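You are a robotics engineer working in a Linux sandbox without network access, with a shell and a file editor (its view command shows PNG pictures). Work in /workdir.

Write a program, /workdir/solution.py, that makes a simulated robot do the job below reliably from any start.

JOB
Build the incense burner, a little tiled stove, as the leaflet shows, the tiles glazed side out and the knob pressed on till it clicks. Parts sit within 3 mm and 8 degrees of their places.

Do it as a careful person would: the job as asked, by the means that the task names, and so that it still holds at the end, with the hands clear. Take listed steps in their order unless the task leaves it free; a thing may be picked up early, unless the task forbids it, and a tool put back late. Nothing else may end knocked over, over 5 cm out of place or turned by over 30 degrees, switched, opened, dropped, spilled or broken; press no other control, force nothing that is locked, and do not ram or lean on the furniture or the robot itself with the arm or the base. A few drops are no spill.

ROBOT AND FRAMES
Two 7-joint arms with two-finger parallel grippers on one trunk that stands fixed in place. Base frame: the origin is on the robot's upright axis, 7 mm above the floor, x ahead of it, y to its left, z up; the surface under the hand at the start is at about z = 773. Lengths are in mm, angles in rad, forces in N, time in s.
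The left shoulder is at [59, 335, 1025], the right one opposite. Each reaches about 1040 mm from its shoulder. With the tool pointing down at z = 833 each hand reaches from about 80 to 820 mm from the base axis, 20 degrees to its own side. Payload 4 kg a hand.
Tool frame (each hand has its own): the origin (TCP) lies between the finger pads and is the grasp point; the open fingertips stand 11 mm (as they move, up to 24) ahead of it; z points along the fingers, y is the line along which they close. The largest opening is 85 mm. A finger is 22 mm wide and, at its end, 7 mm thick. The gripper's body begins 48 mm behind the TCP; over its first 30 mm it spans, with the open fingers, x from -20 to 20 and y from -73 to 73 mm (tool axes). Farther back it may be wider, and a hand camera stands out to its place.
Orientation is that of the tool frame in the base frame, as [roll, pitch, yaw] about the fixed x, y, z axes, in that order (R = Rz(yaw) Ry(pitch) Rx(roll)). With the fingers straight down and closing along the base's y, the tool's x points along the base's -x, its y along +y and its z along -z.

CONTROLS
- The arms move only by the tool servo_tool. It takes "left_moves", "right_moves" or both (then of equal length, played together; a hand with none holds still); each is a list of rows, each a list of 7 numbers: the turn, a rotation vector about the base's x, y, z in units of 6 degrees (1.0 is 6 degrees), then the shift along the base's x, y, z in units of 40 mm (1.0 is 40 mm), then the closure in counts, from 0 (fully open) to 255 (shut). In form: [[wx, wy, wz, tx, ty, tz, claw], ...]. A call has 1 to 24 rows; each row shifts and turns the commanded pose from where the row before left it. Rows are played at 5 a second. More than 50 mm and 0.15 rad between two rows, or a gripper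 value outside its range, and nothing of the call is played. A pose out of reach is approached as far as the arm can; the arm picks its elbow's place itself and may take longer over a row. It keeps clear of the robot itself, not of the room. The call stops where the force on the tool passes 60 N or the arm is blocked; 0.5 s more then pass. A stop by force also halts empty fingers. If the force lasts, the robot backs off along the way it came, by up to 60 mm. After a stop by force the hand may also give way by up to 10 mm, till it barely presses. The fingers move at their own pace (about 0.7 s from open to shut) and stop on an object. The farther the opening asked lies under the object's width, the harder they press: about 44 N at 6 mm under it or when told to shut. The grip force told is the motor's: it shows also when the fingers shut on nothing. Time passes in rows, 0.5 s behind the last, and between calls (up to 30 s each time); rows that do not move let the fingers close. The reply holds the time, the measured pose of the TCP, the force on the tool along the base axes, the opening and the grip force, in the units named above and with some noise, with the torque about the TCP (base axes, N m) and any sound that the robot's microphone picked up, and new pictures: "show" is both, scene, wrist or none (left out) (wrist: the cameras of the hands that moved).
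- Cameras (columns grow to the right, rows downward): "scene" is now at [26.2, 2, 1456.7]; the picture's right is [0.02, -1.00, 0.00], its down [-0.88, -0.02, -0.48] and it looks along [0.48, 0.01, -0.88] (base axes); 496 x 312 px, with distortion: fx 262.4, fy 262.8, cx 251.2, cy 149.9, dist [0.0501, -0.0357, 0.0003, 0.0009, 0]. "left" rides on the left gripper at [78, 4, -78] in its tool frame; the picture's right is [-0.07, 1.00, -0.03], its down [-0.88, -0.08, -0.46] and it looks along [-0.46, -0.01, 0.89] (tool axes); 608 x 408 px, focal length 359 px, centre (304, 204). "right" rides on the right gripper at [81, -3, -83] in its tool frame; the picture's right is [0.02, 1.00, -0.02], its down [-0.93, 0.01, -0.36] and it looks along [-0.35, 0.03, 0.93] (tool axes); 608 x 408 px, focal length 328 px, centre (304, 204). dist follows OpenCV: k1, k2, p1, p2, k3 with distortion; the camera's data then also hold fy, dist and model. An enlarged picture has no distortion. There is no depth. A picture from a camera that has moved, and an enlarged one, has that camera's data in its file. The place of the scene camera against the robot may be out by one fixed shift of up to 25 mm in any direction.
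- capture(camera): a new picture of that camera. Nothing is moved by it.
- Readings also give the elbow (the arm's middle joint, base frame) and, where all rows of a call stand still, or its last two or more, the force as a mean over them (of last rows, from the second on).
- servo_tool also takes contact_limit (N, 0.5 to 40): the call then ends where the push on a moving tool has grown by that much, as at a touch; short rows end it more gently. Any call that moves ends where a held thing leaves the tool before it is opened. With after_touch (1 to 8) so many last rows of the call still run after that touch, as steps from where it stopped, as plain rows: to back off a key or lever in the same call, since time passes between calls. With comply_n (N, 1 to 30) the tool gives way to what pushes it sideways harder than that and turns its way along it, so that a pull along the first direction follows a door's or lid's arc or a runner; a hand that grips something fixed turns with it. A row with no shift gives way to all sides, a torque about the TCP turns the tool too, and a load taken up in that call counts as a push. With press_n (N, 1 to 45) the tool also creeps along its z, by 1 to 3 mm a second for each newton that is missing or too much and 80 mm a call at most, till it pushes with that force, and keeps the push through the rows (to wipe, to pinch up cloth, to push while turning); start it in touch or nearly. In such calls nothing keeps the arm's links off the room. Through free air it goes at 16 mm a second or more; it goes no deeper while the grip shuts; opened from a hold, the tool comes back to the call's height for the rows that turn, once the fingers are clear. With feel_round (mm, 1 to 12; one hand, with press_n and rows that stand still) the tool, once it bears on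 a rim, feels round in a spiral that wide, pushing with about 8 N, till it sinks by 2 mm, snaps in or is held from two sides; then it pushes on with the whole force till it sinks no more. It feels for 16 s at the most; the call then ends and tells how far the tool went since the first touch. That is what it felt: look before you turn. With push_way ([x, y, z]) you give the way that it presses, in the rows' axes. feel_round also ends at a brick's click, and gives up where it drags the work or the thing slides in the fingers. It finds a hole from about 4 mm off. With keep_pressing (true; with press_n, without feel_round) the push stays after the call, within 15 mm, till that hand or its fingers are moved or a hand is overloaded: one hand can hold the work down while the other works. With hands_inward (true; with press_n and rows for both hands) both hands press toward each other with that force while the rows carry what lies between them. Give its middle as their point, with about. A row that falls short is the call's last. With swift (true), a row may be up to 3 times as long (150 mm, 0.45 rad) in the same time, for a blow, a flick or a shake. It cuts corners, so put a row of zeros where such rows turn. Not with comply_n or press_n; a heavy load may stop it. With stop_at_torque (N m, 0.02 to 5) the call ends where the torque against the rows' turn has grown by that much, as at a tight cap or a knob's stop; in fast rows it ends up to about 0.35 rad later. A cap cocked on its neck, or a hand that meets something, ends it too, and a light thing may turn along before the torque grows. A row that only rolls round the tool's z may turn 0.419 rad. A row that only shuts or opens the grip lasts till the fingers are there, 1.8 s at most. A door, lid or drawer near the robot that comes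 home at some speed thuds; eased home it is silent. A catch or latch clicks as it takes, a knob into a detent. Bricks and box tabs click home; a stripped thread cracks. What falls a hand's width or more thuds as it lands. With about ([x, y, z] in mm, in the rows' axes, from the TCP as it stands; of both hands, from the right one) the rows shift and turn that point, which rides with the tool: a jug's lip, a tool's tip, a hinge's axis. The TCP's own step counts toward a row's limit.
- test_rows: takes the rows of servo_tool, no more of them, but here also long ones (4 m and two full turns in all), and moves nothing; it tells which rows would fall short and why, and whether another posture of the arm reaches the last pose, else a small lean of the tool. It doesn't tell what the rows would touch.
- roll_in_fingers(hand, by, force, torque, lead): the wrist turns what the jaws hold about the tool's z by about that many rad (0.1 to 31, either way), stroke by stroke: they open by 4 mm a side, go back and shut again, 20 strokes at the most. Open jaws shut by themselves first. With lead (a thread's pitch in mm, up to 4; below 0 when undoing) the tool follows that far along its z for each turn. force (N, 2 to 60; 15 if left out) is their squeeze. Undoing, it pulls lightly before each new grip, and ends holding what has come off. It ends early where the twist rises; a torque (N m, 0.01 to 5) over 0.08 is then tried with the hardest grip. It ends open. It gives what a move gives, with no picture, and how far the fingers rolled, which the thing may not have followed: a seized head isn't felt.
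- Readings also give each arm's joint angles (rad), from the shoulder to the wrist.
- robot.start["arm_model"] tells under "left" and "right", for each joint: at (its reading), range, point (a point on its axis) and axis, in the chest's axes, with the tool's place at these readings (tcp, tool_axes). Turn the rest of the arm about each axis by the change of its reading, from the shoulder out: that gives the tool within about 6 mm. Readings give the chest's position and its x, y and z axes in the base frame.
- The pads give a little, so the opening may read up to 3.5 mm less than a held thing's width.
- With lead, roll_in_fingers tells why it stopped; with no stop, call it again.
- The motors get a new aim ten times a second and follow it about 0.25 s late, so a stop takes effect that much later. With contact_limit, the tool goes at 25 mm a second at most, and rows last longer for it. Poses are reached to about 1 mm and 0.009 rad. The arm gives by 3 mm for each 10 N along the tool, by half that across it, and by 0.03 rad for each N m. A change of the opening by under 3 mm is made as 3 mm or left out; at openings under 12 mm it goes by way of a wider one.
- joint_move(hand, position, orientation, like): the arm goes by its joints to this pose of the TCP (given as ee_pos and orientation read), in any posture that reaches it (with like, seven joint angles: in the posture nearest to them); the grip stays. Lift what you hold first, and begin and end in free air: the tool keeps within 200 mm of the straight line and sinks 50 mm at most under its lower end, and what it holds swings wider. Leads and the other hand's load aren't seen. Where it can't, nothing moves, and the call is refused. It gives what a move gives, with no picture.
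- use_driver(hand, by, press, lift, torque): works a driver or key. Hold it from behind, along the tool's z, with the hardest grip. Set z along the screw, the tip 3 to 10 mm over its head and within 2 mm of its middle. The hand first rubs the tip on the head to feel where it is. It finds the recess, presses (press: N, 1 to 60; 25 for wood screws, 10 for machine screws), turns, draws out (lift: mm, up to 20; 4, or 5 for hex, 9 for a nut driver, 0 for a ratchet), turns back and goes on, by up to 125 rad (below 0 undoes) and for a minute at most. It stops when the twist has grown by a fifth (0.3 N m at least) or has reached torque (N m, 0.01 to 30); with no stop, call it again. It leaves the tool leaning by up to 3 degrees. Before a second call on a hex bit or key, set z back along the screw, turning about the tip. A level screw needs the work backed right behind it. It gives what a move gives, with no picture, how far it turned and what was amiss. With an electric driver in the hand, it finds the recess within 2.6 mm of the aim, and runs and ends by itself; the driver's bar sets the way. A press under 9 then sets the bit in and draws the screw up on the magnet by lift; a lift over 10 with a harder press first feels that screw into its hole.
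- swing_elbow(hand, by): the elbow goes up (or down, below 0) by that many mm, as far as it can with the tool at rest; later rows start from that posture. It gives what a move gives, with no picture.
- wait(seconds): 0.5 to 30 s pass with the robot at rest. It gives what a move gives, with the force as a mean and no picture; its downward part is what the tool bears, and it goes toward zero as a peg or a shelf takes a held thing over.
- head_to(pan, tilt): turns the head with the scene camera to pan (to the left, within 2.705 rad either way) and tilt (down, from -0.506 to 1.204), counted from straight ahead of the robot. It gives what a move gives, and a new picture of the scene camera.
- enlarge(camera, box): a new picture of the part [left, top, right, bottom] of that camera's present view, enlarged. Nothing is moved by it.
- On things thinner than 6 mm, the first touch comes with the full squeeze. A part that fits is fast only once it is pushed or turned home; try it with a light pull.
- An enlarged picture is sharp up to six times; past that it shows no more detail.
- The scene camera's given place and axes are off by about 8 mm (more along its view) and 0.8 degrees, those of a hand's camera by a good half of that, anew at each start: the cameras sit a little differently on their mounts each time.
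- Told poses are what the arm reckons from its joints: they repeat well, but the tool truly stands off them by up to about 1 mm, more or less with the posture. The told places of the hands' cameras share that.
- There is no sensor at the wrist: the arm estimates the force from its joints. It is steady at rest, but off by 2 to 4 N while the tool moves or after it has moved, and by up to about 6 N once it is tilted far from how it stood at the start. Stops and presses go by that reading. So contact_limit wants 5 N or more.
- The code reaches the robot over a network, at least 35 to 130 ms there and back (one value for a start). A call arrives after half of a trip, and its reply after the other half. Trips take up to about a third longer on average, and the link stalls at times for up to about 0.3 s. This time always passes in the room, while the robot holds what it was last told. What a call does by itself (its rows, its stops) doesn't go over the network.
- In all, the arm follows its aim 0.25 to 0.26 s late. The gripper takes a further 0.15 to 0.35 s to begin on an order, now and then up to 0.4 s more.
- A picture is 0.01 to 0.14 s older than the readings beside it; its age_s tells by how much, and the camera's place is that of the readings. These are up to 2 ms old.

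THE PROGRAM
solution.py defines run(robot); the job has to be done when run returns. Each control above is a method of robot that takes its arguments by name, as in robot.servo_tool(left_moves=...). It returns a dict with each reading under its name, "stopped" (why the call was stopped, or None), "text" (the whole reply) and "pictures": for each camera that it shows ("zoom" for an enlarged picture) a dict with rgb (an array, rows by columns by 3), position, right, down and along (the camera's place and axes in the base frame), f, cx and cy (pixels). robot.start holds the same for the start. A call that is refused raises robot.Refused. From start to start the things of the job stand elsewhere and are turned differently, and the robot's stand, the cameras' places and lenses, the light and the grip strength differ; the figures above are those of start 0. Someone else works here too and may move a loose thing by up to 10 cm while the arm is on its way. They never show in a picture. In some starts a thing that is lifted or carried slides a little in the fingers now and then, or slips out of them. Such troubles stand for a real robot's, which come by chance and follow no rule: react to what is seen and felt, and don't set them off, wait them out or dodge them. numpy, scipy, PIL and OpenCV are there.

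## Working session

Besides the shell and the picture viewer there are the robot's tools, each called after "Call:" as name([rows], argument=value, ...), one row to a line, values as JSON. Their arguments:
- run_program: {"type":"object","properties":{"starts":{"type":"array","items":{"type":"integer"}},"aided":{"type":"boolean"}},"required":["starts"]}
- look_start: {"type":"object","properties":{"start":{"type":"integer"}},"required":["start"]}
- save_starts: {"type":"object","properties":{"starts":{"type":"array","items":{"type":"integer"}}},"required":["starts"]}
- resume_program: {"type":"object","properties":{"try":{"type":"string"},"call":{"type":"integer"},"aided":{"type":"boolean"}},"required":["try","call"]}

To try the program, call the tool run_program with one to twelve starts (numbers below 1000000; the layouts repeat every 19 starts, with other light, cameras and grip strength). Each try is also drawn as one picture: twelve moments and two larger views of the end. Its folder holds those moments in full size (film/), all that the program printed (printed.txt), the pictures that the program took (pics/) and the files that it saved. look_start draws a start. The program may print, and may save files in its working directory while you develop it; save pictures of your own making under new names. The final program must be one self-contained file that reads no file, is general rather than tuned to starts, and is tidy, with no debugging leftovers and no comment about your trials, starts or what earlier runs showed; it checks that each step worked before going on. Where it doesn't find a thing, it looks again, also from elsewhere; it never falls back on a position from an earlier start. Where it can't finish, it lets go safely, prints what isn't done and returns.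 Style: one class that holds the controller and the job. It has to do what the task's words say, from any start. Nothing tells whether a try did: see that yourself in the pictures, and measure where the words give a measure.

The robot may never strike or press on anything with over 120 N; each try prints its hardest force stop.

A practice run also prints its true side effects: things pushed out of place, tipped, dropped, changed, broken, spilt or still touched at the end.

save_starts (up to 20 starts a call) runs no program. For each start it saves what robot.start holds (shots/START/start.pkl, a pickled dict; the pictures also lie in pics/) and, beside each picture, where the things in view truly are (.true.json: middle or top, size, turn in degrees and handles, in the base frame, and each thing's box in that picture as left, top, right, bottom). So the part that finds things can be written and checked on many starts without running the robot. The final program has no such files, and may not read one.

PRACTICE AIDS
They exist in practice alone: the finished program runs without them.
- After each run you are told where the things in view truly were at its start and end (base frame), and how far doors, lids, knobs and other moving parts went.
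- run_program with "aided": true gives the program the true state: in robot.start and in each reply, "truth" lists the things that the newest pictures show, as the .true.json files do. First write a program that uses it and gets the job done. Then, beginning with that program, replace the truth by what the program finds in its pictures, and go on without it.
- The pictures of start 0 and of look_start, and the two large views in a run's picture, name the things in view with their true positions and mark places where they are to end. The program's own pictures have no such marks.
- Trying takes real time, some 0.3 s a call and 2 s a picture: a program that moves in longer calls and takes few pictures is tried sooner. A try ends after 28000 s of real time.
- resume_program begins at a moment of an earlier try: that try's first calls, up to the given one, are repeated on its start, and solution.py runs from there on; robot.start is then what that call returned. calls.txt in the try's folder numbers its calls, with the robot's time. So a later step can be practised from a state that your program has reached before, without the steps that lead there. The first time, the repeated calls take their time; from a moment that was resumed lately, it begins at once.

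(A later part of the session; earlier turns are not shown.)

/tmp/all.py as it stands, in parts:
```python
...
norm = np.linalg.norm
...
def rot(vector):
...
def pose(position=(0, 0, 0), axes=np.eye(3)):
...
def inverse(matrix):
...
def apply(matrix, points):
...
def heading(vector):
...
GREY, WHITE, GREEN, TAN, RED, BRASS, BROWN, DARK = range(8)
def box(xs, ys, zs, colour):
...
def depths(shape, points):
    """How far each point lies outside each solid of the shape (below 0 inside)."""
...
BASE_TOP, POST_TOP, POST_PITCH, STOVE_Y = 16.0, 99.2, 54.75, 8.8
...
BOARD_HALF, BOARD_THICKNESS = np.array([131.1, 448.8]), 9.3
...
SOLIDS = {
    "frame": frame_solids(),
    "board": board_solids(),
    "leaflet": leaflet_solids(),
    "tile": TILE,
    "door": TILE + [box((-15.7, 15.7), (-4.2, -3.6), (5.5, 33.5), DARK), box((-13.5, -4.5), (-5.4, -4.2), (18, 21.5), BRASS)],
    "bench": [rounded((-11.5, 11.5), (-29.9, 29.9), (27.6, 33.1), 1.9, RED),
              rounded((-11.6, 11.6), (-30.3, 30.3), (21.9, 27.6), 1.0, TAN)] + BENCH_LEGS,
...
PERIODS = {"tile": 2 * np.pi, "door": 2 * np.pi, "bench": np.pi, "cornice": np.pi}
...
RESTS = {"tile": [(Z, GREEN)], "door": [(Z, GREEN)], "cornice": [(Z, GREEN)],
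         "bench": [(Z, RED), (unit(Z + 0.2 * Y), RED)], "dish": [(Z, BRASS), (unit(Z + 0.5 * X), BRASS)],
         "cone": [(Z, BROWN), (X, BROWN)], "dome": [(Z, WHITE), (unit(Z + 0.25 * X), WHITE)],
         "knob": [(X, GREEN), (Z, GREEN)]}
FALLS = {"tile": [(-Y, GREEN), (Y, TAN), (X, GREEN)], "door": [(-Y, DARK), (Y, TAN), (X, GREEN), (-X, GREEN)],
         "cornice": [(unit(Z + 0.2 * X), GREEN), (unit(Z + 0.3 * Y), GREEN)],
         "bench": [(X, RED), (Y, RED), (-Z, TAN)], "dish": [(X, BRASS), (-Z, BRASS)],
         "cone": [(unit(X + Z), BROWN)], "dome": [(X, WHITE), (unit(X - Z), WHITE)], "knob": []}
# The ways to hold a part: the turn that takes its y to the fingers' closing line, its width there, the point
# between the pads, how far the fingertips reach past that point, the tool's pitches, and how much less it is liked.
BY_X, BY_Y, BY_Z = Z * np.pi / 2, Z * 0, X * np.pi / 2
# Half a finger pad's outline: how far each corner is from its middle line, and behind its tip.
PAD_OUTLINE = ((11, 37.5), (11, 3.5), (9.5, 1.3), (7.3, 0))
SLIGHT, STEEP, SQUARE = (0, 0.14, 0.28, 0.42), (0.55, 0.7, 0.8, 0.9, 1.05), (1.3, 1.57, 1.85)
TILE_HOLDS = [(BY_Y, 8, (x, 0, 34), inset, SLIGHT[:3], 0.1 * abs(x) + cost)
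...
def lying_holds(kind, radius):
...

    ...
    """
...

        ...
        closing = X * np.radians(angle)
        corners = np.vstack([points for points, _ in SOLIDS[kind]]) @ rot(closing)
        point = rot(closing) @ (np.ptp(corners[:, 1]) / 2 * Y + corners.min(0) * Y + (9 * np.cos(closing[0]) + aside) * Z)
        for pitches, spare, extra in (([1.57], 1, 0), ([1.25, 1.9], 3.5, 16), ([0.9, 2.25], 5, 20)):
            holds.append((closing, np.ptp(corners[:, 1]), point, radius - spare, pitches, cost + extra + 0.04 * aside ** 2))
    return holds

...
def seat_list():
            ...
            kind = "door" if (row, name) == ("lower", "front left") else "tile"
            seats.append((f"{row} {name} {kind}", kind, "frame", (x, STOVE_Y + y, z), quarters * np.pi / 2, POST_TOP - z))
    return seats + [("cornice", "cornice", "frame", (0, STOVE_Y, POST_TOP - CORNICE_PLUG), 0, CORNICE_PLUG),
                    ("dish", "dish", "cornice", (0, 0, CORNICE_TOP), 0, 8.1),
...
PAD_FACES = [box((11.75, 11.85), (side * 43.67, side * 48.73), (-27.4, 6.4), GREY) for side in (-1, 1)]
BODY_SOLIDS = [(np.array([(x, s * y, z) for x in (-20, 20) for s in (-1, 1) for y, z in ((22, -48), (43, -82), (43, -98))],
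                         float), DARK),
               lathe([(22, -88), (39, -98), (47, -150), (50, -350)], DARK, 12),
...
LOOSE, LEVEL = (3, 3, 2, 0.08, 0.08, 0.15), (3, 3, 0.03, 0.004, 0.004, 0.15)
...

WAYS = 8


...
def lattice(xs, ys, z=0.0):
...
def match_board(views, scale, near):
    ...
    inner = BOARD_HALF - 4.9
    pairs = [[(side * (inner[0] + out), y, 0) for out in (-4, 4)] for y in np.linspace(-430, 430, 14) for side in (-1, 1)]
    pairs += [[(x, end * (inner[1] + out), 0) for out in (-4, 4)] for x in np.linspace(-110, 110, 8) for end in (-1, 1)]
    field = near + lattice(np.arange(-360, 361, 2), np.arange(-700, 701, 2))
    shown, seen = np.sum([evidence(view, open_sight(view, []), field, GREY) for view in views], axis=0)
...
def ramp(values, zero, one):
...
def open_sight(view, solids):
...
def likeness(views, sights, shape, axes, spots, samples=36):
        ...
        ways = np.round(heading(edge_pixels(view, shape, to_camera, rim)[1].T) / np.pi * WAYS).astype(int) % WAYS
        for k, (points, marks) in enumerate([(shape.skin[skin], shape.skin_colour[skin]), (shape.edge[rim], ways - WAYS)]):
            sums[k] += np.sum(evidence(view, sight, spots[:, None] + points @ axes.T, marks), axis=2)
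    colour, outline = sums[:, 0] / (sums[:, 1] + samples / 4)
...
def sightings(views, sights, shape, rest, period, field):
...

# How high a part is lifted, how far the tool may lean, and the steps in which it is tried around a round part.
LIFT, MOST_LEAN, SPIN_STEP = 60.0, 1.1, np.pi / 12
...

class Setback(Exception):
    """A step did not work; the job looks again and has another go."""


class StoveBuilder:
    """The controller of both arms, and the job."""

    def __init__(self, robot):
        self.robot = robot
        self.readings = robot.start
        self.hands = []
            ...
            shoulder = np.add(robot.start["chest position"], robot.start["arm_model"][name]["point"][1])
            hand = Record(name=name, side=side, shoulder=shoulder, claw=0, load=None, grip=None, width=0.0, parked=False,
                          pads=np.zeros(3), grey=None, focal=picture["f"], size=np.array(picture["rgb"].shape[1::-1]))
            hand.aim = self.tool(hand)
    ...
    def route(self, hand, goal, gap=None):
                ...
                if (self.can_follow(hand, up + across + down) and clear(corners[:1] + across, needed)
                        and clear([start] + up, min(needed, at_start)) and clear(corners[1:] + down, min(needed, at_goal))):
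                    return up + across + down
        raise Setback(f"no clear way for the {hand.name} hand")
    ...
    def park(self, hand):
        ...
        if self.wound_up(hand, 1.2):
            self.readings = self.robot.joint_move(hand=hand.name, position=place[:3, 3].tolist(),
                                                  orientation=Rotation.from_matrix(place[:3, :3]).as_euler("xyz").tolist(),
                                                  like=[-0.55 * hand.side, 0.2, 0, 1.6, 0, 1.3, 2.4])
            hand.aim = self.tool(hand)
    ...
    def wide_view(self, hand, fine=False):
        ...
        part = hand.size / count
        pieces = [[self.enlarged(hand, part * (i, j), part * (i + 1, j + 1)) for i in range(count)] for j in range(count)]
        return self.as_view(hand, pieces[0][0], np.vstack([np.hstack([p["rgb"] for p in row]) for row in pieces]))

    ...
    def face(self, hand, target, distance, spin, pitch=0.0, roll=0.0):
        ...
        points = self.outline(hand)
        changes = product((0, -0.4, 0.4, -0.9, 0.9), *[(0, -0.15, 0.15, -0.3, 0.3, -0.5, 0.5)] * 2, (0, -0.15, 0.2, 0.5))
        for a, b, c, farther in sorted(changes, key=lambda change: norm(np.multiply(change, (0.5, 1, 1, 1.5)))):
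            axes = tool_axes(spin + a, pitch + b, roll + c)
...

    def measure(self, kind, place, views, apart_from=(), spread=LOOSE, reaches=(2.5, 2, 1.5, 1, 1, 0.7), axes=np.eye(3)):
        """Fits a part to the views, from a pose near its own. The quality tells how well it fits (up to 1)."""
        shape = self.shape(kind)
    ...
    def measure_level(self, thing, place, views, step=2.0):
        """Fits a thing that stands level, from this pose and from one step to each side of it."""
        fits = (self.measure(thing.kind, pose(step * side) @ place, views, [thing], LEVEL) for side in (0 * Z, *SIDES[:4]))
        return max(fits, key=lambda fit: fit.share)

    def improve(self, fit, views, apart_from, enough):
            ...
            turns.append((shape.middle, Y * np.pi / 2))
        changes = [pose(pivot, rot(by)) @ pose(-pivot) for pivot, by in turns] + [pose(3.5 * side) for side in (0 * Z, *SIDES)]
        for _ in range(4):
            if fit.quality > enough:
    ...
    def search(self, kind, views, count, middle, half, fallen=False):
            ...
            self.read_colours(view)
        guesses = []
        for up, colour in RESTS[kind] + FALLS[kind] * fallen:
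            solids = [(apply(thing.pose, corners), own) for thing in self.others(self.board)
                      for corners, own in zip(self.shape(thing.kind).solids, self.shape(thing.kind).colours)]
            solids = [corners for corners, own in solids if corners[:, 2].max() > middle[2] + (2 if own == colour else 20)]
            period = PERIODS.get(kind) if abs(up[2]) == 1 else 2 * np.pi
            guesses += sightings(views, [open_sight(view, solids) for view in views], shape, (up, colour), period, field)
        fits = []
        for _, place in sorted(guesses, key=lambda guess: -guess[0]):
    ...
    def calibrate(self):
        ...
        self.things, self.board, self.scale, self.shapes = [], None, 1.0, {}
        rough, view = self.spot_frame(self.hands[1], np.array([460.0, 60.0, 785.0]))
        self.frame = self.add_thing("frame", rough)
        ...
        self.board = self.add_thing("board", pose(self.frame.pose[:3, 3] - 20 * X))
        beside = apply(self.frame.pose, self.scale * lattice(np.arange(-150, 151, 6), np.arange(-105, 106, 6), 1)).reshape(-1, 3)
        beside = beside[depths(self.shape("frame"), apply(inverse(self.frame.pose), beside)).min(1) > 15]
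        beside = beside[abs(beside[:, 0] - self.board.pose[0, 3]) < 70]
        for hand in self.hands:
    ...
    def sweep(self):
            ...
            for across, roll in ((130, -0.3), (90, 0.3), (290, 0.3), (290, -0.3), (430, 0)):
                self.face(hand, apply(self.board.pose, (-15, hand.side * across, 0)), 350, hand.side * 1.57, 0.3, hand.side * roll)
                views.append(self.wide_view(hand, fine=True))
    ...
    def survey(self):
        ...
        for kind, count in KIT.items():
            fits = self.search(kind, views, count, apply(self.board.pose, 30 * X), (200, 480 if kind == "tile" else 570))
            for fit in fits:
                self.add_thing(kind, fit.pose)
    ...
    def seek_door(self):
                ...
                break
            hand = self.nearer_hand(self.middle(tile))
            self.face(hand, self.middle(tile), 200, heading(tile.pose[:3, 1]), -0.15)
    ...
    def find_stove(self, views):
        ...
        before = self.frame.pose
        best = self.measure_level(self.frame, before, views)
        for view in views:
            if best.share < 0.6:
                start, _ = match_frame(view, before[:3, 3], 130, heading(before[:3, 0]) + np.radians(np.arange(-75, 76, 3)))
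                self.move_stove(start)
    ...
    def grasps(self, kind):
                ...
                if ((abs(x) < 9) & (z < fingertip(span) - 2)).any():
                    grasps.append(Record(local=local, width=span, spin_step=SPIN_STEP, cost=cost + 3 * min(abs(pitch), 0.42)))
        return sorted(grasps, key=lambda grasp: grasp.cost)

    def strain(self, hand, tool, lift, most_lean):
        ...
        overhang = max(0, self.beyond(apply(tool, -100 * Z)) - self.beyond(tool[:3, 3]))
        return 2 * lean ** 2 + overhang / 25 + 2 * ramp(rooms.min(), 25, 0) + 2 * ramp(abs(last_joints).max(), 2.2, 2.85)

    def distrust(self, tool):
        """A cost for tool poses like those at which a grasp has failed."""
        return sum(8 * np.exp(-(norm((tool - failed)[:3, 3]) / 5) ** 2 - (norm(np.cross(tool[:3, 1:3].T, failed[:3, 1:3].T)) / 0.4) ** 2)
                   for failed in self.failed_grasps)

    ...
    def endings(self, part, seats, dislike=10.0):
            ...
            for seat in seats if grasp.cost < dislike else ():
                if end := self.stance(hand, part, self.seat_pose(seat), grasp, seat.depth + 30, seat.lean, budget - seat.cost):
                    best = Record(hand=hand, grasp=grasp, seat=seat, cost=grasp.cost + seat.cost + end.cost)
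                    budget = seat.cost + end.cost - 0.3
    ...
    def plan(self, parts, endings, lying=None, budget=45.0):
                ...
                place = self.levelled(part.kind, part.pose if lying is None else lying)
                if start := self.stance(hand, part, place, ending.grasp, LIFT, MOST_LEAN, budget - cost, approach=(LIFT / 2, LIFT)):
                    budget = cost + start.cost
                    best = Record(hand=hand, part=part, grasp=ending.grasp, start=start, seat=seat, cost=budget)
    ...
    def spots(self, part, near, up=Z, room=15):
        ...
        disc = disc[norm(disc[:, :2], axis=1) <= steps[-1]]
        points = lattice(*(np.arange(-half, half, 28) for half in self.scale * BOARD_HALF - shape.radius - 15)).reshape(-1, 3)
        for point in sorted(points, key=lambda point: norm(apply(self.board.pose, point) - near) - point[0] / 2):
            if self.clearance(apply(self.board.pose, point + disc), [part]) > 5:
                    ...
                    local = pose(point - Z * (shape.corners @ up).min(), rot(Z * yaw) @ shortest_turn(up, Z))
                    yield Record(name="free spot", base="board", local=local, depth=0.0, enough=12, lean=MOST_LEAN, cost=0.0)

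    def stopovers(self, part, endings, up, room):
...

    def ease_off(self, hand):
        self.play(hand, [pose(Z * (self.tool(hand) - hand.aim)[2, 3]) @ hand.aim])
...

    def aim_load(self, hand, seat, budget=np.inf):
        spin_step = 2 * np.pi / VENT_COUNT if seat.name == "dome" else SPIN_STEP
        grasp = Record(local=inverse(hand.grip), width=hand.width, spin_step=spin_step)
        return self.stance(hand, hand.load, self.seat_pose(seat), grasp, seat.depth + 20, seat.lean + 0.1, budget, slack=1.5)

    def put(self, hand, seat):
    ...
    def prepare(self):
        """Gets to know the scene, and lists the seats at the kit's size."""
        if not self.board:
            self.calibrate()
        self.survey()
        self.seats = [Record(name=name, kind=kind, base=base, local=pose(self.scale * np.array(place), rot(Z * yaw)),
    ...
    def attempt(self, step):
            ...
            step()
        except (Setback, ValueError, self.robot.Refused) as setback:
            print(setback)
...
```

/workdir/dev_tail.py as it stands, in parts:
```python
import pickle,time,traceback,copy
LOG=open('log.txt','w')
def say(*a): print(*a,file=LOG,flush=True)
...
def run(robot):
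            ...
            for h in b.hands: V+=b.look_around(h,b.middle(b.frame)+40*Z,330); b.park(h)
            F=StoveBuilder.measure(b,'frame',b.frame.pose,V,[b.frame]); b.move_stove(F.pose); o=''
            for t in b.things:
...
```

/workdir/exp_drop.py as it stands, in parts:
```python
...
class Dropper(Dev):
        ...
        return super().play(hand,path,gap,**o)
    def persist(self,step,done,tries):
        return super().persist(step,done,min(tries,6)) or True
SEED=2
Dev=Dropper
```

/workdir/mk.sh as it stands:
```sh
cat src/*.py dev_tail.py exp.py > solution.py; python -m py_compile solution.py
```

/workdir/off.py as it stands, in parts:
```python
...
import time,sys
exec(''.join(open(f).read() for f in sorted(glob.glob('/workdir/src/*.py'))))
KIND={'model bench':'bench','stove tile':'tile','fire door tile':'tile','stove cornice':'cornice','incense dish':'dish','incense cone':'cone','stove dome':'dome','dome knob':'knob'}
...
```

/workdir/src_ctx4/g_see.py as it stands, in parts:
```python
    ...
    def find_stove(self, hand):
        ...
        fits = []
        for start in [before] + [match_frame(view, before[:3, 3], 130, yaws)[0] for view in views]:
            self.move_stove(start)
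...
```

```bash
cd /workdir && cat > e7.py <<'E'
from sub import sub
import re,glob
B,D,F,G,H,I=['src/%s.py'%n for n in 'b_models d_find f_ctl g_see h_plan i_job'.split()]
sub(B,'(5.5, 33.5), DARK), box(','(5.5, 33.5), DARK),\n                    box(')
sub(B,'''        corners = np.vstack([points for points, _ in SOLIDS[kind]]) @ rot(closing)
        point = rot(closing) @ (np.ptp(corners[:, 1]) / 2 * Y + corners.min(0) * Y + (9 * np.cos(closing[0]) + aside) * Z)
''','''        across = np.vstack([points for points, _ in SOLIDS[kind]]) @ rot(closing) @ Y
        width = np.ptp(across)
        point = rot(closing) @ (0, across.min() + width / 2, 9 * np.cos(closing[0]) + aside)
''')
sub(B,'(closing, np.ptp(corners[:, 1]), point,','(closing, width, point,')
sub(B,'''            seats.append((f"{row} {name} {kind}", kind, "frame", (x, STOVE_Y + y, z), quarters * np.pi / 2, POST_TOP - z))
''','''            place = x, STOVE_Y + y, z
            seats.append((f"{row} {name} {kind}", kind, "frame", place, quarters * np.pi / 2, POST_TOP - z))
''')
sub(B,''' for y, z in ((22, -48), (43, -82), (43, -98))],
                         float), DARK),''','''
                          for y, z in ((22, -48), (43, -82), (43, -98))], float), DARK),''')
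sub(B,'''# Half a finger pad's outline: how far each corner is from its middle line, and behind its tip.
PAD_OUTLINE = ((11, 37.5), (11, 3.5), (9.5, 1.3), (7.3, 0))
''','')
sub(B,'''# The ways to hold a part: the turn''','''# Half a finger pad's outline: how far each corner is from its middle line, and behind its tip.
PAD_OUTLINE = ((11, 37.5), (11, 3.5), (9.5, 1.3), (7.3, 0))
# The ways to hold a part: the turn''')
sub(D,''' for y in np.linspace(-430, 430, 14) for side in (-1, 1)]''','''
             for y in np.linspace(-430, 430, 14) for side in (-1, 1)]''')
sub(D,''' for x in np.linspace(-110, 110, 8) for end in (-1, 1)]''','''
              for x in np.linspace(-110, 110, 8) for end in (-1, 1)]''')
sub(D,'''        for k, (points, marks) in enumerate([(shape.skin[skin], shape.skin_colour[skin]), (shape.edge[rim], ways - WAYS)]):
''','''        probes = (shape.skin[skin], shape.skin_colour[skin]), (shape.edge[rim], ways - WAYS)
        for k, (points, marks) in enumerate(probes):
''')
sub(D,'WAYS = 8\n','# The number of directions into which edges are sorted.\nWAYS = 8\n')
sub(F,'''shoulder=shoulder, claw=0, load=None, grip=None, width=0.0, parked=False,
                          pads=np.zeros(3), grey=None, focal''','''shoulder=shoulder, parked=False,
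                          claw=0, load=None, grip=None, width=0.0, pads=np.zeros(3),
                          grey=None, focal''')
sub(F,'min(needed, at_start)) and clear(','min(needed, at_start))\n                        and clear(')
sub(F,'''            self.readings = self.robot.joint_move(hand=hand.name, position=place[:3, 3].tolist(),
                                                  orientation=Rotation.from_matrix(place[:3, :3]).as_euler("xyz").tolist(),
''','''            angles = Rotation.from_matrix(place[:3, :3]).as_euler("xyz").tolist()
            self.readings = self.robot.joint_move(hand=hand.name, position=place[:3, 3].tolist(), orientation=angles,
''')
sub(F,' for i in range(count)] for j in range(count)]',' for i in range(count)]\n                  for j in range(count)]')
sub(F,'''        changes = product((0, -0.4, 0.4, -0.9, 0.9), *[(0, -0.15, 0.15, -0.3, 0.3, -0.5, 0.5)] * 2, (0, -0.15, 0.2, 0.5))
''','''        tips = 0, -0.15, 0.15, -0.3, 0.3, -0.5, 0.5
        changes = product((0, -0.4, 0.4, -0.9, 0.9), tips, tips, (0, -0.15, 0.2, 0.5))
''')
sub(F,'''

class Setback(Exception):
    """A step did not work; the job looks again and has another go."""
''','')
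sub(F,'''    """The controller of both arms, and the job."""''','''    """The controller of both arms, and the job.

    A step that does not work raises RuntimeError; the job then looks again and has another go.
    Of a hand, aim is the commanded pose; mount and grip are the poses of its camera and its load in the tool frame.
    """''')
sub(F,'''# How high a part is lifted,''','''
# ---------------------------------------------------------------- the robot at work

# The first look is aimed here, at the table in front of the robot.
AHEAD = np.array([460.0, 60.0, 785.0])
# How high a part is lifted,''')
sub(G,'np.array([460.0, 60.0, 785.0])','AHEAD')
sub(G,'reaches=(2.5, 2, 1.5, 1, 1, 0.7), axes=np.eye(3)):','reaches=(2.5, 2, 1.5, 1, 1, 0.7),\n                axes=np.eye(3)):')
sub(G,'[thing], LEVEL) for side in (0 * Z','[thing], LEVEL)\n                for side in (0 * Z')
sub(G,' in turns] + [pose(3.5',' in turns]\n        changes += [pose(3.5')
sub(G,'''        guesses = []
        for up, colour in RESTS[kind] + FALLS[kind] * fallen:
            solids = [(apply(thing.pose, corners), own) for thing in self.others(self.board)
                      for corners, own in zip(self.shape(thing.kind).solids, self.shape(thing.kind).colours)]
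            solids = [corners for corners, own in solids if corners[:, 2].max() > middle[2] + (2 if own == colour else 20)]
            period = PERIODS.get(kind) if abs(up[2]) == 1 else 2 * np.pi
            guesses += sightings(views, [open_sight(view, solids) for view in views], shape, (up, colour), period, field)
''','''        known = [(apply(thing.pose, solid), own) for thing in self.others(self.board)
                 for solid, own in zip(self.shape(thing.kind).solids, self.shape(thing.kind).colours)]
        guesses = []
        for up, colour in RESTS[kind] + FALLS[kind] * fallen:
            masks = [solid for solid, own in known if solid[:, 2].max() > middle[2] + (2 if own == colour else 20)]
            sights = [open_sight(view, masks) for view in views]
            period = PERIODS.get(kind) if abs(up[2]) == 1 else 2 * np.pi
            guesses += sightings(views, sights, shape, (up, colour), period, field)
''')
sub(G,'''        beside = apply(self.frame.pose, self.scale * lattice(np.arange(-150, 151, 6), np.arange(-105, 106, 6), 1)).reshape(-1, 3)
        beside = beside[depths(self.shape("frame"), apply(inverse(self.frame.pose), beside)).min(1) > 15]
''','''        beside = self.scale * lattice(np.arange(-150, 151, 6), np.arange(-105, 106, 6), 1).reshape(-1, 3)
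        beside = apply(self.frame.pose, beside[depths(self.shape("frame"), beside).min(1) > 15])
''')
sub(G,'''                self.face(hand, apply(self.board.pose, (-15, hand.side * across, 0)), 350,''','''                target = apply(self.board.pose, (-15, hand.side * across, 0))
                self.face(hand, target, 350,''')
sub(G,'''            fits = self.search(kind, views, count, apply(self.board.pose, 30 * X), (200, 480 if kind == "tile" else 570))
''','''            half = 200, 480 if kind == "tile" else 570
            fits = self.search(kind, views, count, apply(self.board.pose, 30 * X), half)
''')
sub(G,'''130, heading(before[:3, 0]) + np.radians(np.arange(-75, 76, 3)))''','130, yaws)')
sub(G,'''        best = self.measure_level(self.frame, before, views)
''','''        yaws = heading(before[:3, 0]) + np.radians(np.arange(-75, 76, 3))
        best = self.measure_level(self.frame, before, views)
''')
sub(H,'spin_step=SPIN_STEP, cost=cost + 3','spin_step=SPIN_STEP,\n                                         cost=cost + 3')
sub(H,'''        return 2 * lean ** 2 + overhang / 25 + 2 * ramp(rooms.min(), 25, 0) + 2 * ramp(abs(last_joints).max(), 2.2, 2.85)
''','''        cramp = ramp(rooms.min(), 25, 0) + ramp(abs(last_joints).max(), 2.2, 2.85)
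        return 2 * lean ** 2 + overhang / 25 + 2 * cramp
''')
sub(H,'/ 5) ** 2 - (norm(np.cross','/ 5) ** 2\n                              - (norm(np.cross')
sub(H,'''                if end := self.stance(hand, part, self.seat_pose(seat), grasp, seat.depth + 30, seat.lean, budget - seat.cost):
''','''                place = self.seat_pose(seat)
                if end := self.stance(hand, part, place, grasp, seat.depth + 30, seat.lean, budget - seat.cost):
''')
sub(H,'budget - cost, approach=(LIFT / 2, LIFT)):','budget - cost,\n                                        approach=(LIFT / 2, LIFT)):')
sub(H,'''        points = lattice(*(np.arange(-half, half, 28) for half in self.scale * BOARD_HALF - shape.radius - 15)).reshape(-1, 3)
''','''        xs, ys = (np.arange(-half, half, 28) for half in self.scale * BOARD_HALF - shape.radius - 15)
        points = lattice(xs, ys).reshape(-1, 3)
''')
sub(H,'enough=12, lean=MOST_LEAN','enough=12,\n                                 lean=MOST_LEAN')
sub(I,'seat.lean + 0.1, budget, slack=1.5)','seat.lean + 0.1, budget,\n                           slack=1.5)')
docs={F:{'holds':'Whether the fingers press on something, at an opening between these two.',
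 'face':None},
 G:{'lose':'Forgets where a thing is, and notes near which point to look for it.','move_stove':'Takes the frame, with all that is built into it, to stand at this place.',
    'nearer_hand':'The nearer hand, or the free one.'},
 I:{'ease_off':'Takes off any upward or downward push.','aim_load':'The best stance that brings the load to its seat as it is held, or None.',
    'attempt':'Runs a step, and tells why if it does not work.','build':'The whole job.'}}
for f,d in docs.items():
    s=open(f).read()
    for n,t in d.items():
        if t:
            s,k=re.subn(r'(    def %s\(self[^\n]*\n)'%n,lambda m:m[1]+'        """%s"""\n'%t,s); assert k==1
    open(f,'w').write(s)
sub(I,'except (Setback, ValueError, self.robot.Refused)','except (Setback, ValueError, cv2.error, self.robot.Refused)')
sub(I,'''        """Gets to know the scene, and lists the seats at the kit's size."""''','''        """Gets to know the scene, and lists the seats at the kit's size.

        A part is in once it touches down less than enough above its seat; lean is the most that the tool may lean there.
        """''')
sub(I,'lean is the most that the tool may lean there.','lean is how far the tool may lean there.')
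for f in glob.glob('src/*.py'):
    s=open(f).read().replace('Setback','RuntimeError'); open(f,'w').write(s)
sub('dev_tail.py','LOG=open(','Setback=RuntimeError\nLOG=open(')
sub('off.py','KIND={','Setback=RuntimeError\nKIND={')
E
python e7.py; grep -n '.\{121,\}' src/*.py; cat src/*.py > /tmp/all.py; python - <<'E'
import re
s=open('/tmp/all.py').read()
print([s[:m.start()].count('\n') for m in re.finditer(r'\n{4,}',s)], [s[m.end():m.end()+90] for m in re.finditer(r'\n    [^\n]*\n\n(?=[^\s])',s)], [s[m.end():m.end()+90] for m in re.finditer(r'\n\n\n(?= )',s)])
E
sed -i 's/^SEED=2/SEED=3/' exp_drop.py; python - <<'E'
s=open('/workdir/exp_drop.py').read()
s=s.replace("""    def persist(self,step,done,tries):
        return super().persist(step,done,min(tries,6)) or True
""","""    def persist(self,step,done,tries):
        return super().persist(step,done,min(tries,6))
""")
open('/workdir/exp_drop.py','w').write(s)
E
cp exp_drop.py exp.py; sh mk.sh; python t46.py 018_start44:26:bench
```

```text
[737] ["# ---------------------------------------------------------------- the arms' reach\n\nDOWN ="] ['    # ------------------------------------------------------------ measuring things\n\n    d', '    # ------------------------------------------------------------ choosing how to move a ']
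018_start44:26:bench q0.78 [ 390.06 -103.18  792.32] [ 1.   -0.    0.02] 16.1s
    left free spot cost 18.7 w5.9 [19.87 21.98  8.2 ] [-1.  0. -0.] 4.1s
```

```bash
cd /workdir && python - <<'E'
import glob
for f in sorted(glob.glob('src/*.py')):
    s=open(f).read().strip('\n')
    open(f,'w').write(('' if 'a_geo' in f else '\n' if s[0]==' ' else '\n\n')+s+'\n')
E
sh mk.sh; cp -r src src_ctx4b
```

```text
(no output)
```

Call:
run_program(starts=[58,60,62,63,83,84])

```text
start 58: the program ran to its end; ended at 1257 s after 828 calls; force stops 0; side effects: none; picture: runs/019_start58/film.png
truly, at the start (base frame, mm): model stove frame middle [532.0, 72.0, 843.0], turned -29.0 degrees; model bench middle [398.0, 447.0, 810.0], turned -61.0 degrees; model bench middle [495.0, -332.0, 810.0], turned 97.0 degrees; fire door tile middle [471.0, -168.0, 814.0], turned -85.0 degrees; stove tile middle [433.0, 281.0, 814.0], turned 95.0 degrees; stove tile middle [427.0, 348.0, 814.0], turned 95.0 degrees; stove tile middle [465.0, -101.0, 814.0], turned 95.0 degrees; stove tile middle [439.0, 214.0, 814.0], turned -85.0 degrees; stove tile middle [476.0, -235.0, 814.0], turned 95.0 degrees; stove tile middle [508.0, 220.0, 814.0], turned 95.0 degrees; stove tile middle [502.0, 287.0, 814.0], turned 95.0 degrees; stove tile middle [496.0, 354.0, 814.0], turned 95.0 degrees; stove tile middle [550.0, -88.0, 814.0], turned 93.0 degrees; stove tile middle [539.0, -162.0, 814.0], turned -84.0 degrees; stove tile middle [545.0, -229.0, 814.0], turned 95.0 degrees; stove cornice middle [596.0, 412.0, 806.0], turned 159.0 degrees
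truly, at the end (base frame, mm): model stove frame middle [532.0, 73.0, 843.0], turned -30.0 degrees; model bench middle [611.0, 39.0, 821.0], turned -30.0 degrees; model bench middle [461.0, 123.0, 821.0], turned 150.0 degrees; fire door tile middle [499.0, 70.0, 830.0], turned -30.0 degrees; stove tile middle [574.0, 91.0, 872.0], turned 151.0 degrees; stove tile middle [526.0, 119.0, 872.0], turned 150.0 degrees; stove tile middle [498.0, 71.0, 872.0], turned -30.0 degrees; stove tile middle [488.0, 108.0, 872.0], turned -120.0 degrees; stove tile middle [488.0, 108.0, 830.0], turned -120.0 degrees; stove tile middle [575.0, 91.0, 830.0], turned 150.0 degrees; stove tile middle [585.0, 53.0, 872.0], turned 61.0 degrees; stove tile middle [585.0, 53.0, 830.0], turned 61.0 degrees; stove tile middle [546.0, 43.0, 830.0], turned -30.0 degrees; stove tile middle [526.0, 119.0, 830.0], turned 150.0 degrees; stove tile middle [547.0, 43.0, 872.0], turned -30.0 degrees; stove cornice middle [593.0, 178.0, 806.0], turned 162.0 degrees
the tile slipped from the right hand
the tile slipped from the right hand
the cornice slipped from the left hand
no cornice is in sight
no cornice is in sight
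no cornice is in sight
no cornice is in sight
no cornice is in sight
Not done: cornice, dish, cone, dome, knob, pressing the knob home

start 60: the program ran to its end; ended at 257 s after 164 calls; force stops 0; side effects: none; picture: runs/019_start60/film.png
truly, at the start (base frame, mm): model stove frame middle [400.0, 83.0, 839.0], turned 175.0 degrees; model bench middle [251.0, 436.0, 807.0], turned -144.0 degrees; model bench middle [310.0, -301.0, 807.0], turned -85.0 degrees; fire door tile middle [302.0, -149.0, 811.0], turned -86.0 degrees; stove tile middle [269.0, 295.0, 811.0], turned 94.0 degrees; stove tile middle [264.0, 361.0, 811.0], turned 94.0 degrees; stove tile middle [297.0, -82.0, 811.0], turned 94.0 degrees; stove tile middle [274.0, 229.0, 811.0], turned -86.0 degrees; stove tile middle [307.0, -215.0, 811.0], turned 94.0 degrees; stove tile middle [342.0, 234.0, 811.0], turned 94.0 degrees; stove tile middle [337.0, 300.0, 811.0], turned 94.0 degrees; stove tile middle [333.0, 366.0, 811.0], turned 94.0 degrees; stove tile middle [365.0, -77.0, 811.0], turned 94.0 degrees; stove tile middle [370.0, -144.0, 811.0], turned 94.0 degrees; stove tile middle [397.0, -199.0, 811.0], turned 89.0 degrees; stove cornice middle [438.0, 427.0, 802.0], turned -76.0 degrees
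truly, at the end (base frame, mm): model stove frame middle [400.0, 83.0, 839.0], turned 175.0 degrees; model bench middle [367.0, -320.0, 802.0], turned -179.0 degrees; model bench middle [484.0, 67.0, 817.0], turned -6.0 degrees; fire door tile middle [302.0, -149.0, 811.0], turned -86.0 degrees; stove tile middle [269.0, 295.0, 811.0], turned 94.0 degrees; stove tile middle [264.0, 361.0, 811.0], turned 94.0 degrees; stove tile middle [297.0, -82.0, 811.0], turned 94.0 degrees; stove tile middle [274.0, 229.0, 811.0], turned -86.0 degrees; stove tile middle [307.0, -215.0, 811.0], turned 94.0 degrees; stove tile middle [342.0, 235.0, 811.0], turned 96.0 degrees; stove tile middle [337.0, 300.0, 811.0], turned 94.0 degrees; stove tile middle [333.0, 366.0, 811.0], turned 94.0 degrees; stove tile middle [365.0, -77.0, 811.0], turned 94.0 degrees; stove tile middle [370.0, -144.0, 811.0], turned 94.0 degrees; stove tile middle [397.0, -199.0, 811.0], turned 89.0 degrees; stove cornice middle [438.0, 427.0, 802.0], turned -76.0 degrees
the bench slipped from the left hand
no clear way for the left hand
no clear way for the left hand
no clear way for the left hand
no clear way for the left hand
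no clear way for the left hand
Not done: right bench, lower front left door, lower front right tile, lower right tile, lower back right tile, lower back left tile, lower left tile, upper front left tile, upper front right tile, upper right tile, upper back right tile, upper back left tile, upper left tile, cornice, dish, cone, dome, knob, pressing the knob home

start 62: the program ran to its end; ended at 352 s after 223 calls; force stops 0; side effects: kachel bench was dropped, not set down; picture: runs/019_start62/film.png
truly, at the start (base frame, mm): model stove frame middle [563.0, 46.0, 831.0], turned -80.0 degrees; model bench middle [434.0, 368.0, 796.0], turned 78.0 degrees; model bench middle [568.0, -345.0, 800.0], turned 85.0 degrees; fire door tile middle [451.0, -170.0, 804.0], turned 87.0 degrees; stove tile middle [469.0, 236.0, 804.0], turned 86.0 degrees; stove tile middle [429.0, 305.0, 804.0], turned 100.0 degrees; stove tile middle [419.0, -109.0, 804.0], turned 85.0 degrees; stove tile middle [413.0, -173.0, 804.0], turned 85.0 degrees; stove tile middle [408.0, -236.0, 804.0], turned 85.0 degrees; stove tile middle [490.0, 180.0, 804.0], turned 86.0 degrees; stove tile middle [515.0, 248.0, 804.0], turned 85.0 degrees; stove tile middle [501.0, 300.0, 804.0], turned 85.0 degrees; stove tile middle [461.0, -100.0, 804.0], turned 69.0 degrees; stove tile middle [444.0, 190.0, 804.0], turned 85.0 degrees; stove tile middle [452.0, -250.0, 804.0], turned 96.0 degrees; stove cornice middle [588.0, 405.0, 796.0], turned 133.0 degrees
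truly, at the end (base frame, mm): model stove frame middle [563.0, 46.0, 831.0], turned -80.0 degrees; model bench middle [570.0, 75.0, 810.0], turned -125.0 degrees; model bench middle [557.0, 128.0, 810.0], turned 100.0 degrees; fire door tile middle [451.0, -170.0, 804.0], turned 87.0 degrees; stove tile middle [469.0, 236.0, 804.0], turned 86.0 degrees; stove tile middle [429.0, 305.0, 804.0], turned 100.0 degrees; stove tile middle [419.0, -109.0, 804.0], turned 85.0 degrees; stove tile middle [413.0, -173.0, 804.0], turned 85.0 degrees; stove tile middle [408.0, -236.0, 804.0], turned 85.0 degrees; stove tile middle [490.0, 180.0, 804.0], turned 86.0 degrees; stove tile middle [515.0, 248.0, 804.0], turned 85.0 degrees; stove tile middle [501.0, 300.0, 804.0], turned 85.0 degrees; stove tile middle [461.0, -100.0, 804.0], turned 69.0 degrees; stove tile middle [444.0, 190.0, 804.0], turned 85.0 degrees; stove tile middle [452.0, -250.0, 804.0], turned 96.0 degrees; stove cornice middle [588.0, 405.0, 796.0], turned 133.0 degrees
the bench slipped from the left hand
no hand can take the bench as it lies
no hand can take the bench as it lies
no hand can take the bench as it lies
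no hand can take the bench as it lies
no hand can take the bench as it lies
Not done: right bench, lower front left door, lower front right tile, lower right tile, lower back right tile, lower back left tile, lower left tile, upper front left tile, upper front right tile, upper right tile, upper back right tile, upper back left tile, upper left tile, cornice, dish, cone, dome, knob, pressing the knob home

start 63: the program ran to its end; ended at 757 s after 614 calls; force stops 0; side effects: none; picture: runs/019_start63/film.png
truly, at the start (base frame, mm): model stove frame middle [416.0, 38.0, 830.0], turned -102.0 degrees; model bench middle [272.0, 76.0, 797.0], turned -140.0 degrees; model bench middle [283.0, -319.0, 797.0], turned 159.0 degrees; fire door tile middle [342.0, -129.0, 801.0], turned 85.0 degrees; stove tile middle [306.0, 263.0, 801.0], turned 85.0 degrees; stove tile middle [328.0, 314.0, 801.0], turned 86.0 degrees; stove tile middle [273.0, -123.0, 801.0], turned 85.0 degrees; stove tile middle [267.0, -190.0, 801.0], turned 85.0 degrees; stove tile middle [282.0, -243.0, 801.0], turned 74.0 degrees; stove tile middle [370.0, 189.0, 801.0], turned 85.0 degrees; stove tile middle [353.0, 251.0, 801.0], turned 81.0 degrees; stove tile middle [382.0, 325.0, 801.0], turned 85.0 degrees; stove tile middle [300.0, 195.0, 801.0], turned 85.0 degrees; stove tile middle [317.0, -185.0, 801.0], turned 85.0 degrees; stove tile middle [331.0, -264.0, 801.0], turned 85.0 degrees; stove cornice middle [482.0, 317.0, 793.0], turned -126.0 degrees
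truly, at the end (base frame, mm): model stove frame middle [416.0, 37.0, 830.0], turned -102.0 degrees; model bench middle [407.0, -49.0, 808.0], turned -102.0 degrees; model bench middle [443.0, 121.0, 808.0], turned -103.0 degrees; fire door tile middle [385.0, 15.0, 817.0], turned -150.0 degrees; stove tile middle [306.0, 263.0, 801.0], turned 85.0 degrees; stove tile middle [328.0, 314.0, 801.0], turned 86.0 degrees; stove tile middle [273.0, -123.0, 801.0], turned 85.0 degrees; stove tile middle [267.0, -190.0, 801.0], turned 85.0 degrees; stove tile middle [282.0, -243.0, 801.0], turned 74.0 degrees; stove tile middle [370.0, 189.0, 801.0], turned 85.0 degrees; stove tile middle [353.0, 251.0, 801.0], turned 81.0 degrees; stove tile middle [382.0, 325.0, 801.0], turned 85.0 degrees; stove tile middle [300.0, 195.0, 801.0], turned 85.0 degrees; stove tile middle [317.0, -185.0, 801.0], turned 85.0 degrees; stove tile middle [331.0, -264.0, 801.0], turned 85.0 degrees; stove cornice middle [482.0, 317.0, 793.0], turned -126.0 degrees
the door slipped from the left hand
no hand can take the door as it lies
no hand can take the door as it lies
no hand can take the door as it lies
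no hand can take the door as it lies
no hand can take the door as it lies
Not done: lower front left door, lower front right tile, lower right tile, lower back right tile, lower back left tile, lower left tile, upper front left tile, upper front right tile, upper right tile, upper back right tile, upper back left tile, upper left tile, cornice, dish, cone, dome, knob, pressing the knob home

start 83: the program ran to its end; ended at 328 s after 240 calls; force stops 0; side effects: none; picture: runs/019_start83/film.png
truly, at the start (base frame, mm): model stove frame middle [532.0, 140.0, 833.0], turned -101.0 degrees; model bench middle [412.0, 257.0, 801.0], turned -61.0 degrees; model bench middle [394.0, -258.0, 801.0], turned 172.0 degrees; fire door tile middle [472.0, -121.0, 805.0], turned 92.0 degrees; stove tile middle [391.0, 372.0, 805.0], turned 92.0 degrees; stove tile middle [411.0, 430.0, 805.0], turned 102.0 degrees; stove tile middle [402.0, 5.0, 805.0], turned 92.0 degrees; stove tile middle [387.0, -59.0, 805.0], turned 88.0 degrees; stove tile middle [406.0, -123.0, 805.0], turned 92.0 degrees; stove tile middle [477.0, 294.0, 805.0], turned 80.0 degrees; stove tile middle [431.0, 377.0, 805.0], turned 102.0 degrees; stove tile middle [455.0, 438.0, 805.0], turned 92.0 degrees; stove tile middle [468.0, 7.0, 805.0], turned 91.0 degrees; stove tile middle [448.0, -62.0, 805.0], turned 94.0 degrees; stove tile middle [393.0, 308.0, 805.0], turned -90.0 degrees; stove cornice middle [593.0, 429.0, 797.0], turned 175.0 degrees
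truly, at the end (base frame, mm): model stove frame middle [532.0, 140.0, 833.0], turned -101.0 degrees; model bench middle [439.0, 209.0, 801.0], turned 120.0 degrees; model bench middle [556.0, 220.0, 811.0], turned 79.0 degrees; fire door tile middle [472.0, -121.0, 805.0], turned 92.0 degrees; stove tile middle [391.0, 372.0, 805.0], turned 92.0 degrees; stove tile middle [411.0, 430.0, 805.0], turned 102.0 degrees; stove tile middle [402.0, 5.0, 805.0], turned 92.0 degrees; stove tile middle [387.0, -59.0, 805.0], turned 88.0 degrees; stove tile middle [406.0, -123.0, 805.0], turned 92.0 degrees; stove tile middle [477.0, 294.0, 805.0], turned 80.0 degrees; stove tile middle [431.0, 377.0, 805.0], turned 102.0 degrees; stove tile middle [455.0, 438.0, 805.0], turned 92.0 degrees; stove tile middle [468.0, 7.0, 805.0], turned 91.0 degrees; stove tile middle [448.0, -62.0, 805.0], turned 94.0 degrees; stove tile middle [393.0, 308.0, 805.0], turned -90.0 degrees; stove cornice middle [593.0, 429.0, 797.0], turned 175.0 degrees
the bench slipped from the left hand
no hand can take the bench as it lies
no hand can take the bench as it lies
no hand can take the bench as it lies
no hand can take the bench as it lies
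no hand can take the bench as it lies
no hand can take the bench as it lies
Not done: right bench, lower front left door, lower front right tile, lower right tile, lower back right tile, lower back left tile, lower left tile, upper front left tile, upper front right tile, upper right tile, upper back right tile, upper back left tile, upper left tile, cornice, dish, cone, dome, knob, pressing the knob home

start 84: the program ran to its end; ended at 1416 s after 894 calls; force stops 0; side effects: none; picture: runs/019_start84/film.png
truly, at the start (base frame, mm): model stove frame middle [351.0, 112.0, 842.0], turned 4.0 degrees; model bench middle [358.0, 461.0, 811.0], turned 68.0 degrees; model bench middle [465.0, -322.0, 802.0], turned -1.0 degrees; fire door tile middle [343.0, 416.0, 814.0], turned -84.0 degrees; stove tile middle [261.0, 350.0, 814.0], turned 94.0 degrees; stove tile middle [266.0, 286.0, 814.0], turned 94.0 degrees; stove tile middle [287.0, -15.0, 814.0], turned 94.0 degrees; stove tile middle [292.0, -79.0, 814.0], turned 94.0 degrees; stove tile middle [296.0, -143.0, 814.0], turned 94.0 degrees; stove tile middle [355.0, 286.0, 814.0], turned 107.0 degrees; stove tile middle [307.0, 356.0, 814.0], turned 101.0 degrees; stove tile middle [236.0, 417.0, 814.0], turned -84.0 degrees; stove tile middle [353.0, -10.0, 814.0], turned 94.0 degrees; stove tile middle [357.0, -74.0, 814.0], turned 93.0 degrees; stove tile middle [362.0, -138.0, 814.0], turned 94.0 degrees; stove cornice middle [431.0, 344.0, 806.0], turned -171.0 degrees
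truly, at the end (base frame, mm): model stove frame middle [351.0, 113.0, 842.0], turned 4.0 degrees; model bench middle [432.0, 128.0, 821.0], turned -176.0 degrees; model bench middle [269.0, 116.0, 821.0], turned 4.0 degrees; stove tile middle [404.0, 126.0, 869.0], turned 94.0 degrees; stove tile middle [379.0, 97.0, 869.0], turned 4.0 degrees; stove tile middle [299.0, 118.0, 869.0], turned 94.0 degrees; stove tile middle [323.0, 147.0, 869.0], turned -176.0 degrees; stove tile middle [376.0, 150.0, 869.0], turned -175.0 degrees; stove cornice middle [297.0, 91.0, 902.0], turned -176.0 degrees; incense dish middle [255.0, -185.0, 801.0], turned -3.0 degrees; stove dome middle [510.0, -181.0, 822.0], turned 154.0 degrees; dome knob middle [327.0, -130.0, 802.0], turned 147.0 degrees; raclette cheese slice middle [368.0, -567.0, 802.0], turned 105.0 degrees; raclette cheese slice middle [374.0, -636.0, 802.0], turned 100.0 degrees; snack board middle [374.0, -636.0, 792.0], turned 99.0 degrees; candle lighter trigger button middle [476.0, -411.0, 810.0], slid to -0.0 (shut 0.0, open 3.0)
truly, parts that move: candle lighter trigger button slides from 0 (shut) to 3 (open) mm: -0 at the start, -0 to -0 on the way, -0 at the end
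the bench slipped from the left hand
the tile slipped from the left hand
no hand can take the tile as it lies
the cornice slipped from the left hand
no cornice is in sight
no cornice is in sight
no cornice is in sight
no cornice is in sight
no cornice is in sight
Not done: cornice, dish, cone, dome, knob, pressing the knob home
```

```bash
cd /workdir && cat > t51.py <<'E'
import re,sys
for s in (58,60,62,63,83,84):
    L=open(f'runs/019_start{s}/log.txt').read().split('\n'); i=max(k for k,l in enumerate(L) if l.startswith('DROP'))
    n=next(int(l.split()[1]) for l in L[i:] if 'view' in l)
    print(f'019_start{s}',n,end=' ')
    print(s,L[i],n,[re.sub(r' v\[[^]]*\]','',re.sub(r' +',' ',l))[:110] for l in L[i:] if '= search' in l or 'pick #' in l or '!!' in l][2:7],file=sys.stderr)
E
python vw.py $(python t51.py)
```

```text
58 DROP cornice [568.2 152.9 950. ] 7 8 86 [' = search [] 1.7s', ' = search [] 14.8s', ' = search [] 2.6s', ' = search [] 21.4s', ' !! fill no cornice is in sight']
60 DROP bench [292.  206.2 943.9] 23 37 25 [' = search [] 0.6s', ' = search [<fit bench q0.78 s0.80 c0.96 n907 [328.43 204.48 810.13] z[-0.04 -0.96 -0.28] y-94.0>] 13.5s', ' pick #141 <plan right <bench [328.43 204.48 810.13] z[-0.04 -0.96 -0.28] y-94.0> to free spot cost 14.1 w60.5', ' pick #158 <plan left <bench [ 382.96 -318.35 801.16] z[-1. -0.07 -0. ] y8.7> to free spot cost 9.1 w60.5 gap7', ' !! pick no clear way for the left hand']
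62 DROP bench [534.   97.4 936.8] 19 30 25 [' = search [] 0.7s', ' = search [<fit bench q0.84 s0.89 c0.93 n665 [566.71 91.21 809.48] z[ 0.21 -0.98 -0. ] y-157.1>] 11.2s', ' !! detour no hand can take the bench as it lies', ' !! fill no hand can take the bench as it lies', ' = search [] 0.6s']
63 DROP door [382.4   1.7 950.3] 18 26 32 [' = search [] 0.3s', ' = search [<fit door q0.67 s0.75 c0.82 n634 [384.76 15.12 795.81] z[-0. -0. 1.] y-150.4>] 23.2s', ' !! detour no hand can take the door as it lies', ' !! fill no hand can take the door as it lies', ' = search [] 0.3s']
83 DROP bench [410.4 259.  894.5] 1 13 22 [' = search [] 0.0s', ' = search [<fit bench q0.68 s0.70 c0.97 n888 [439.47 208.86 816.23] z[-0. 0. -1.] y-60.4>] 8.0s', ' pick #126 <plan left <bench [ 393.27 -257.36 784.16] z[-0. 0. 1.] y171.6> to left bench cost 0.8 w58.7 gap71 ', ' !! detour no hand can take the bench as it lies', ' !! fill no hand can take the bench as it lies']
84 DROP cornice [308.1 114.2 952.5] 10 12 92 [' = search [] 2.5s', ' = search [] 22.3s', ' = search [] 1.9s', ' = search [] 17.2s', ' !! fill no cornice is in sight']
```

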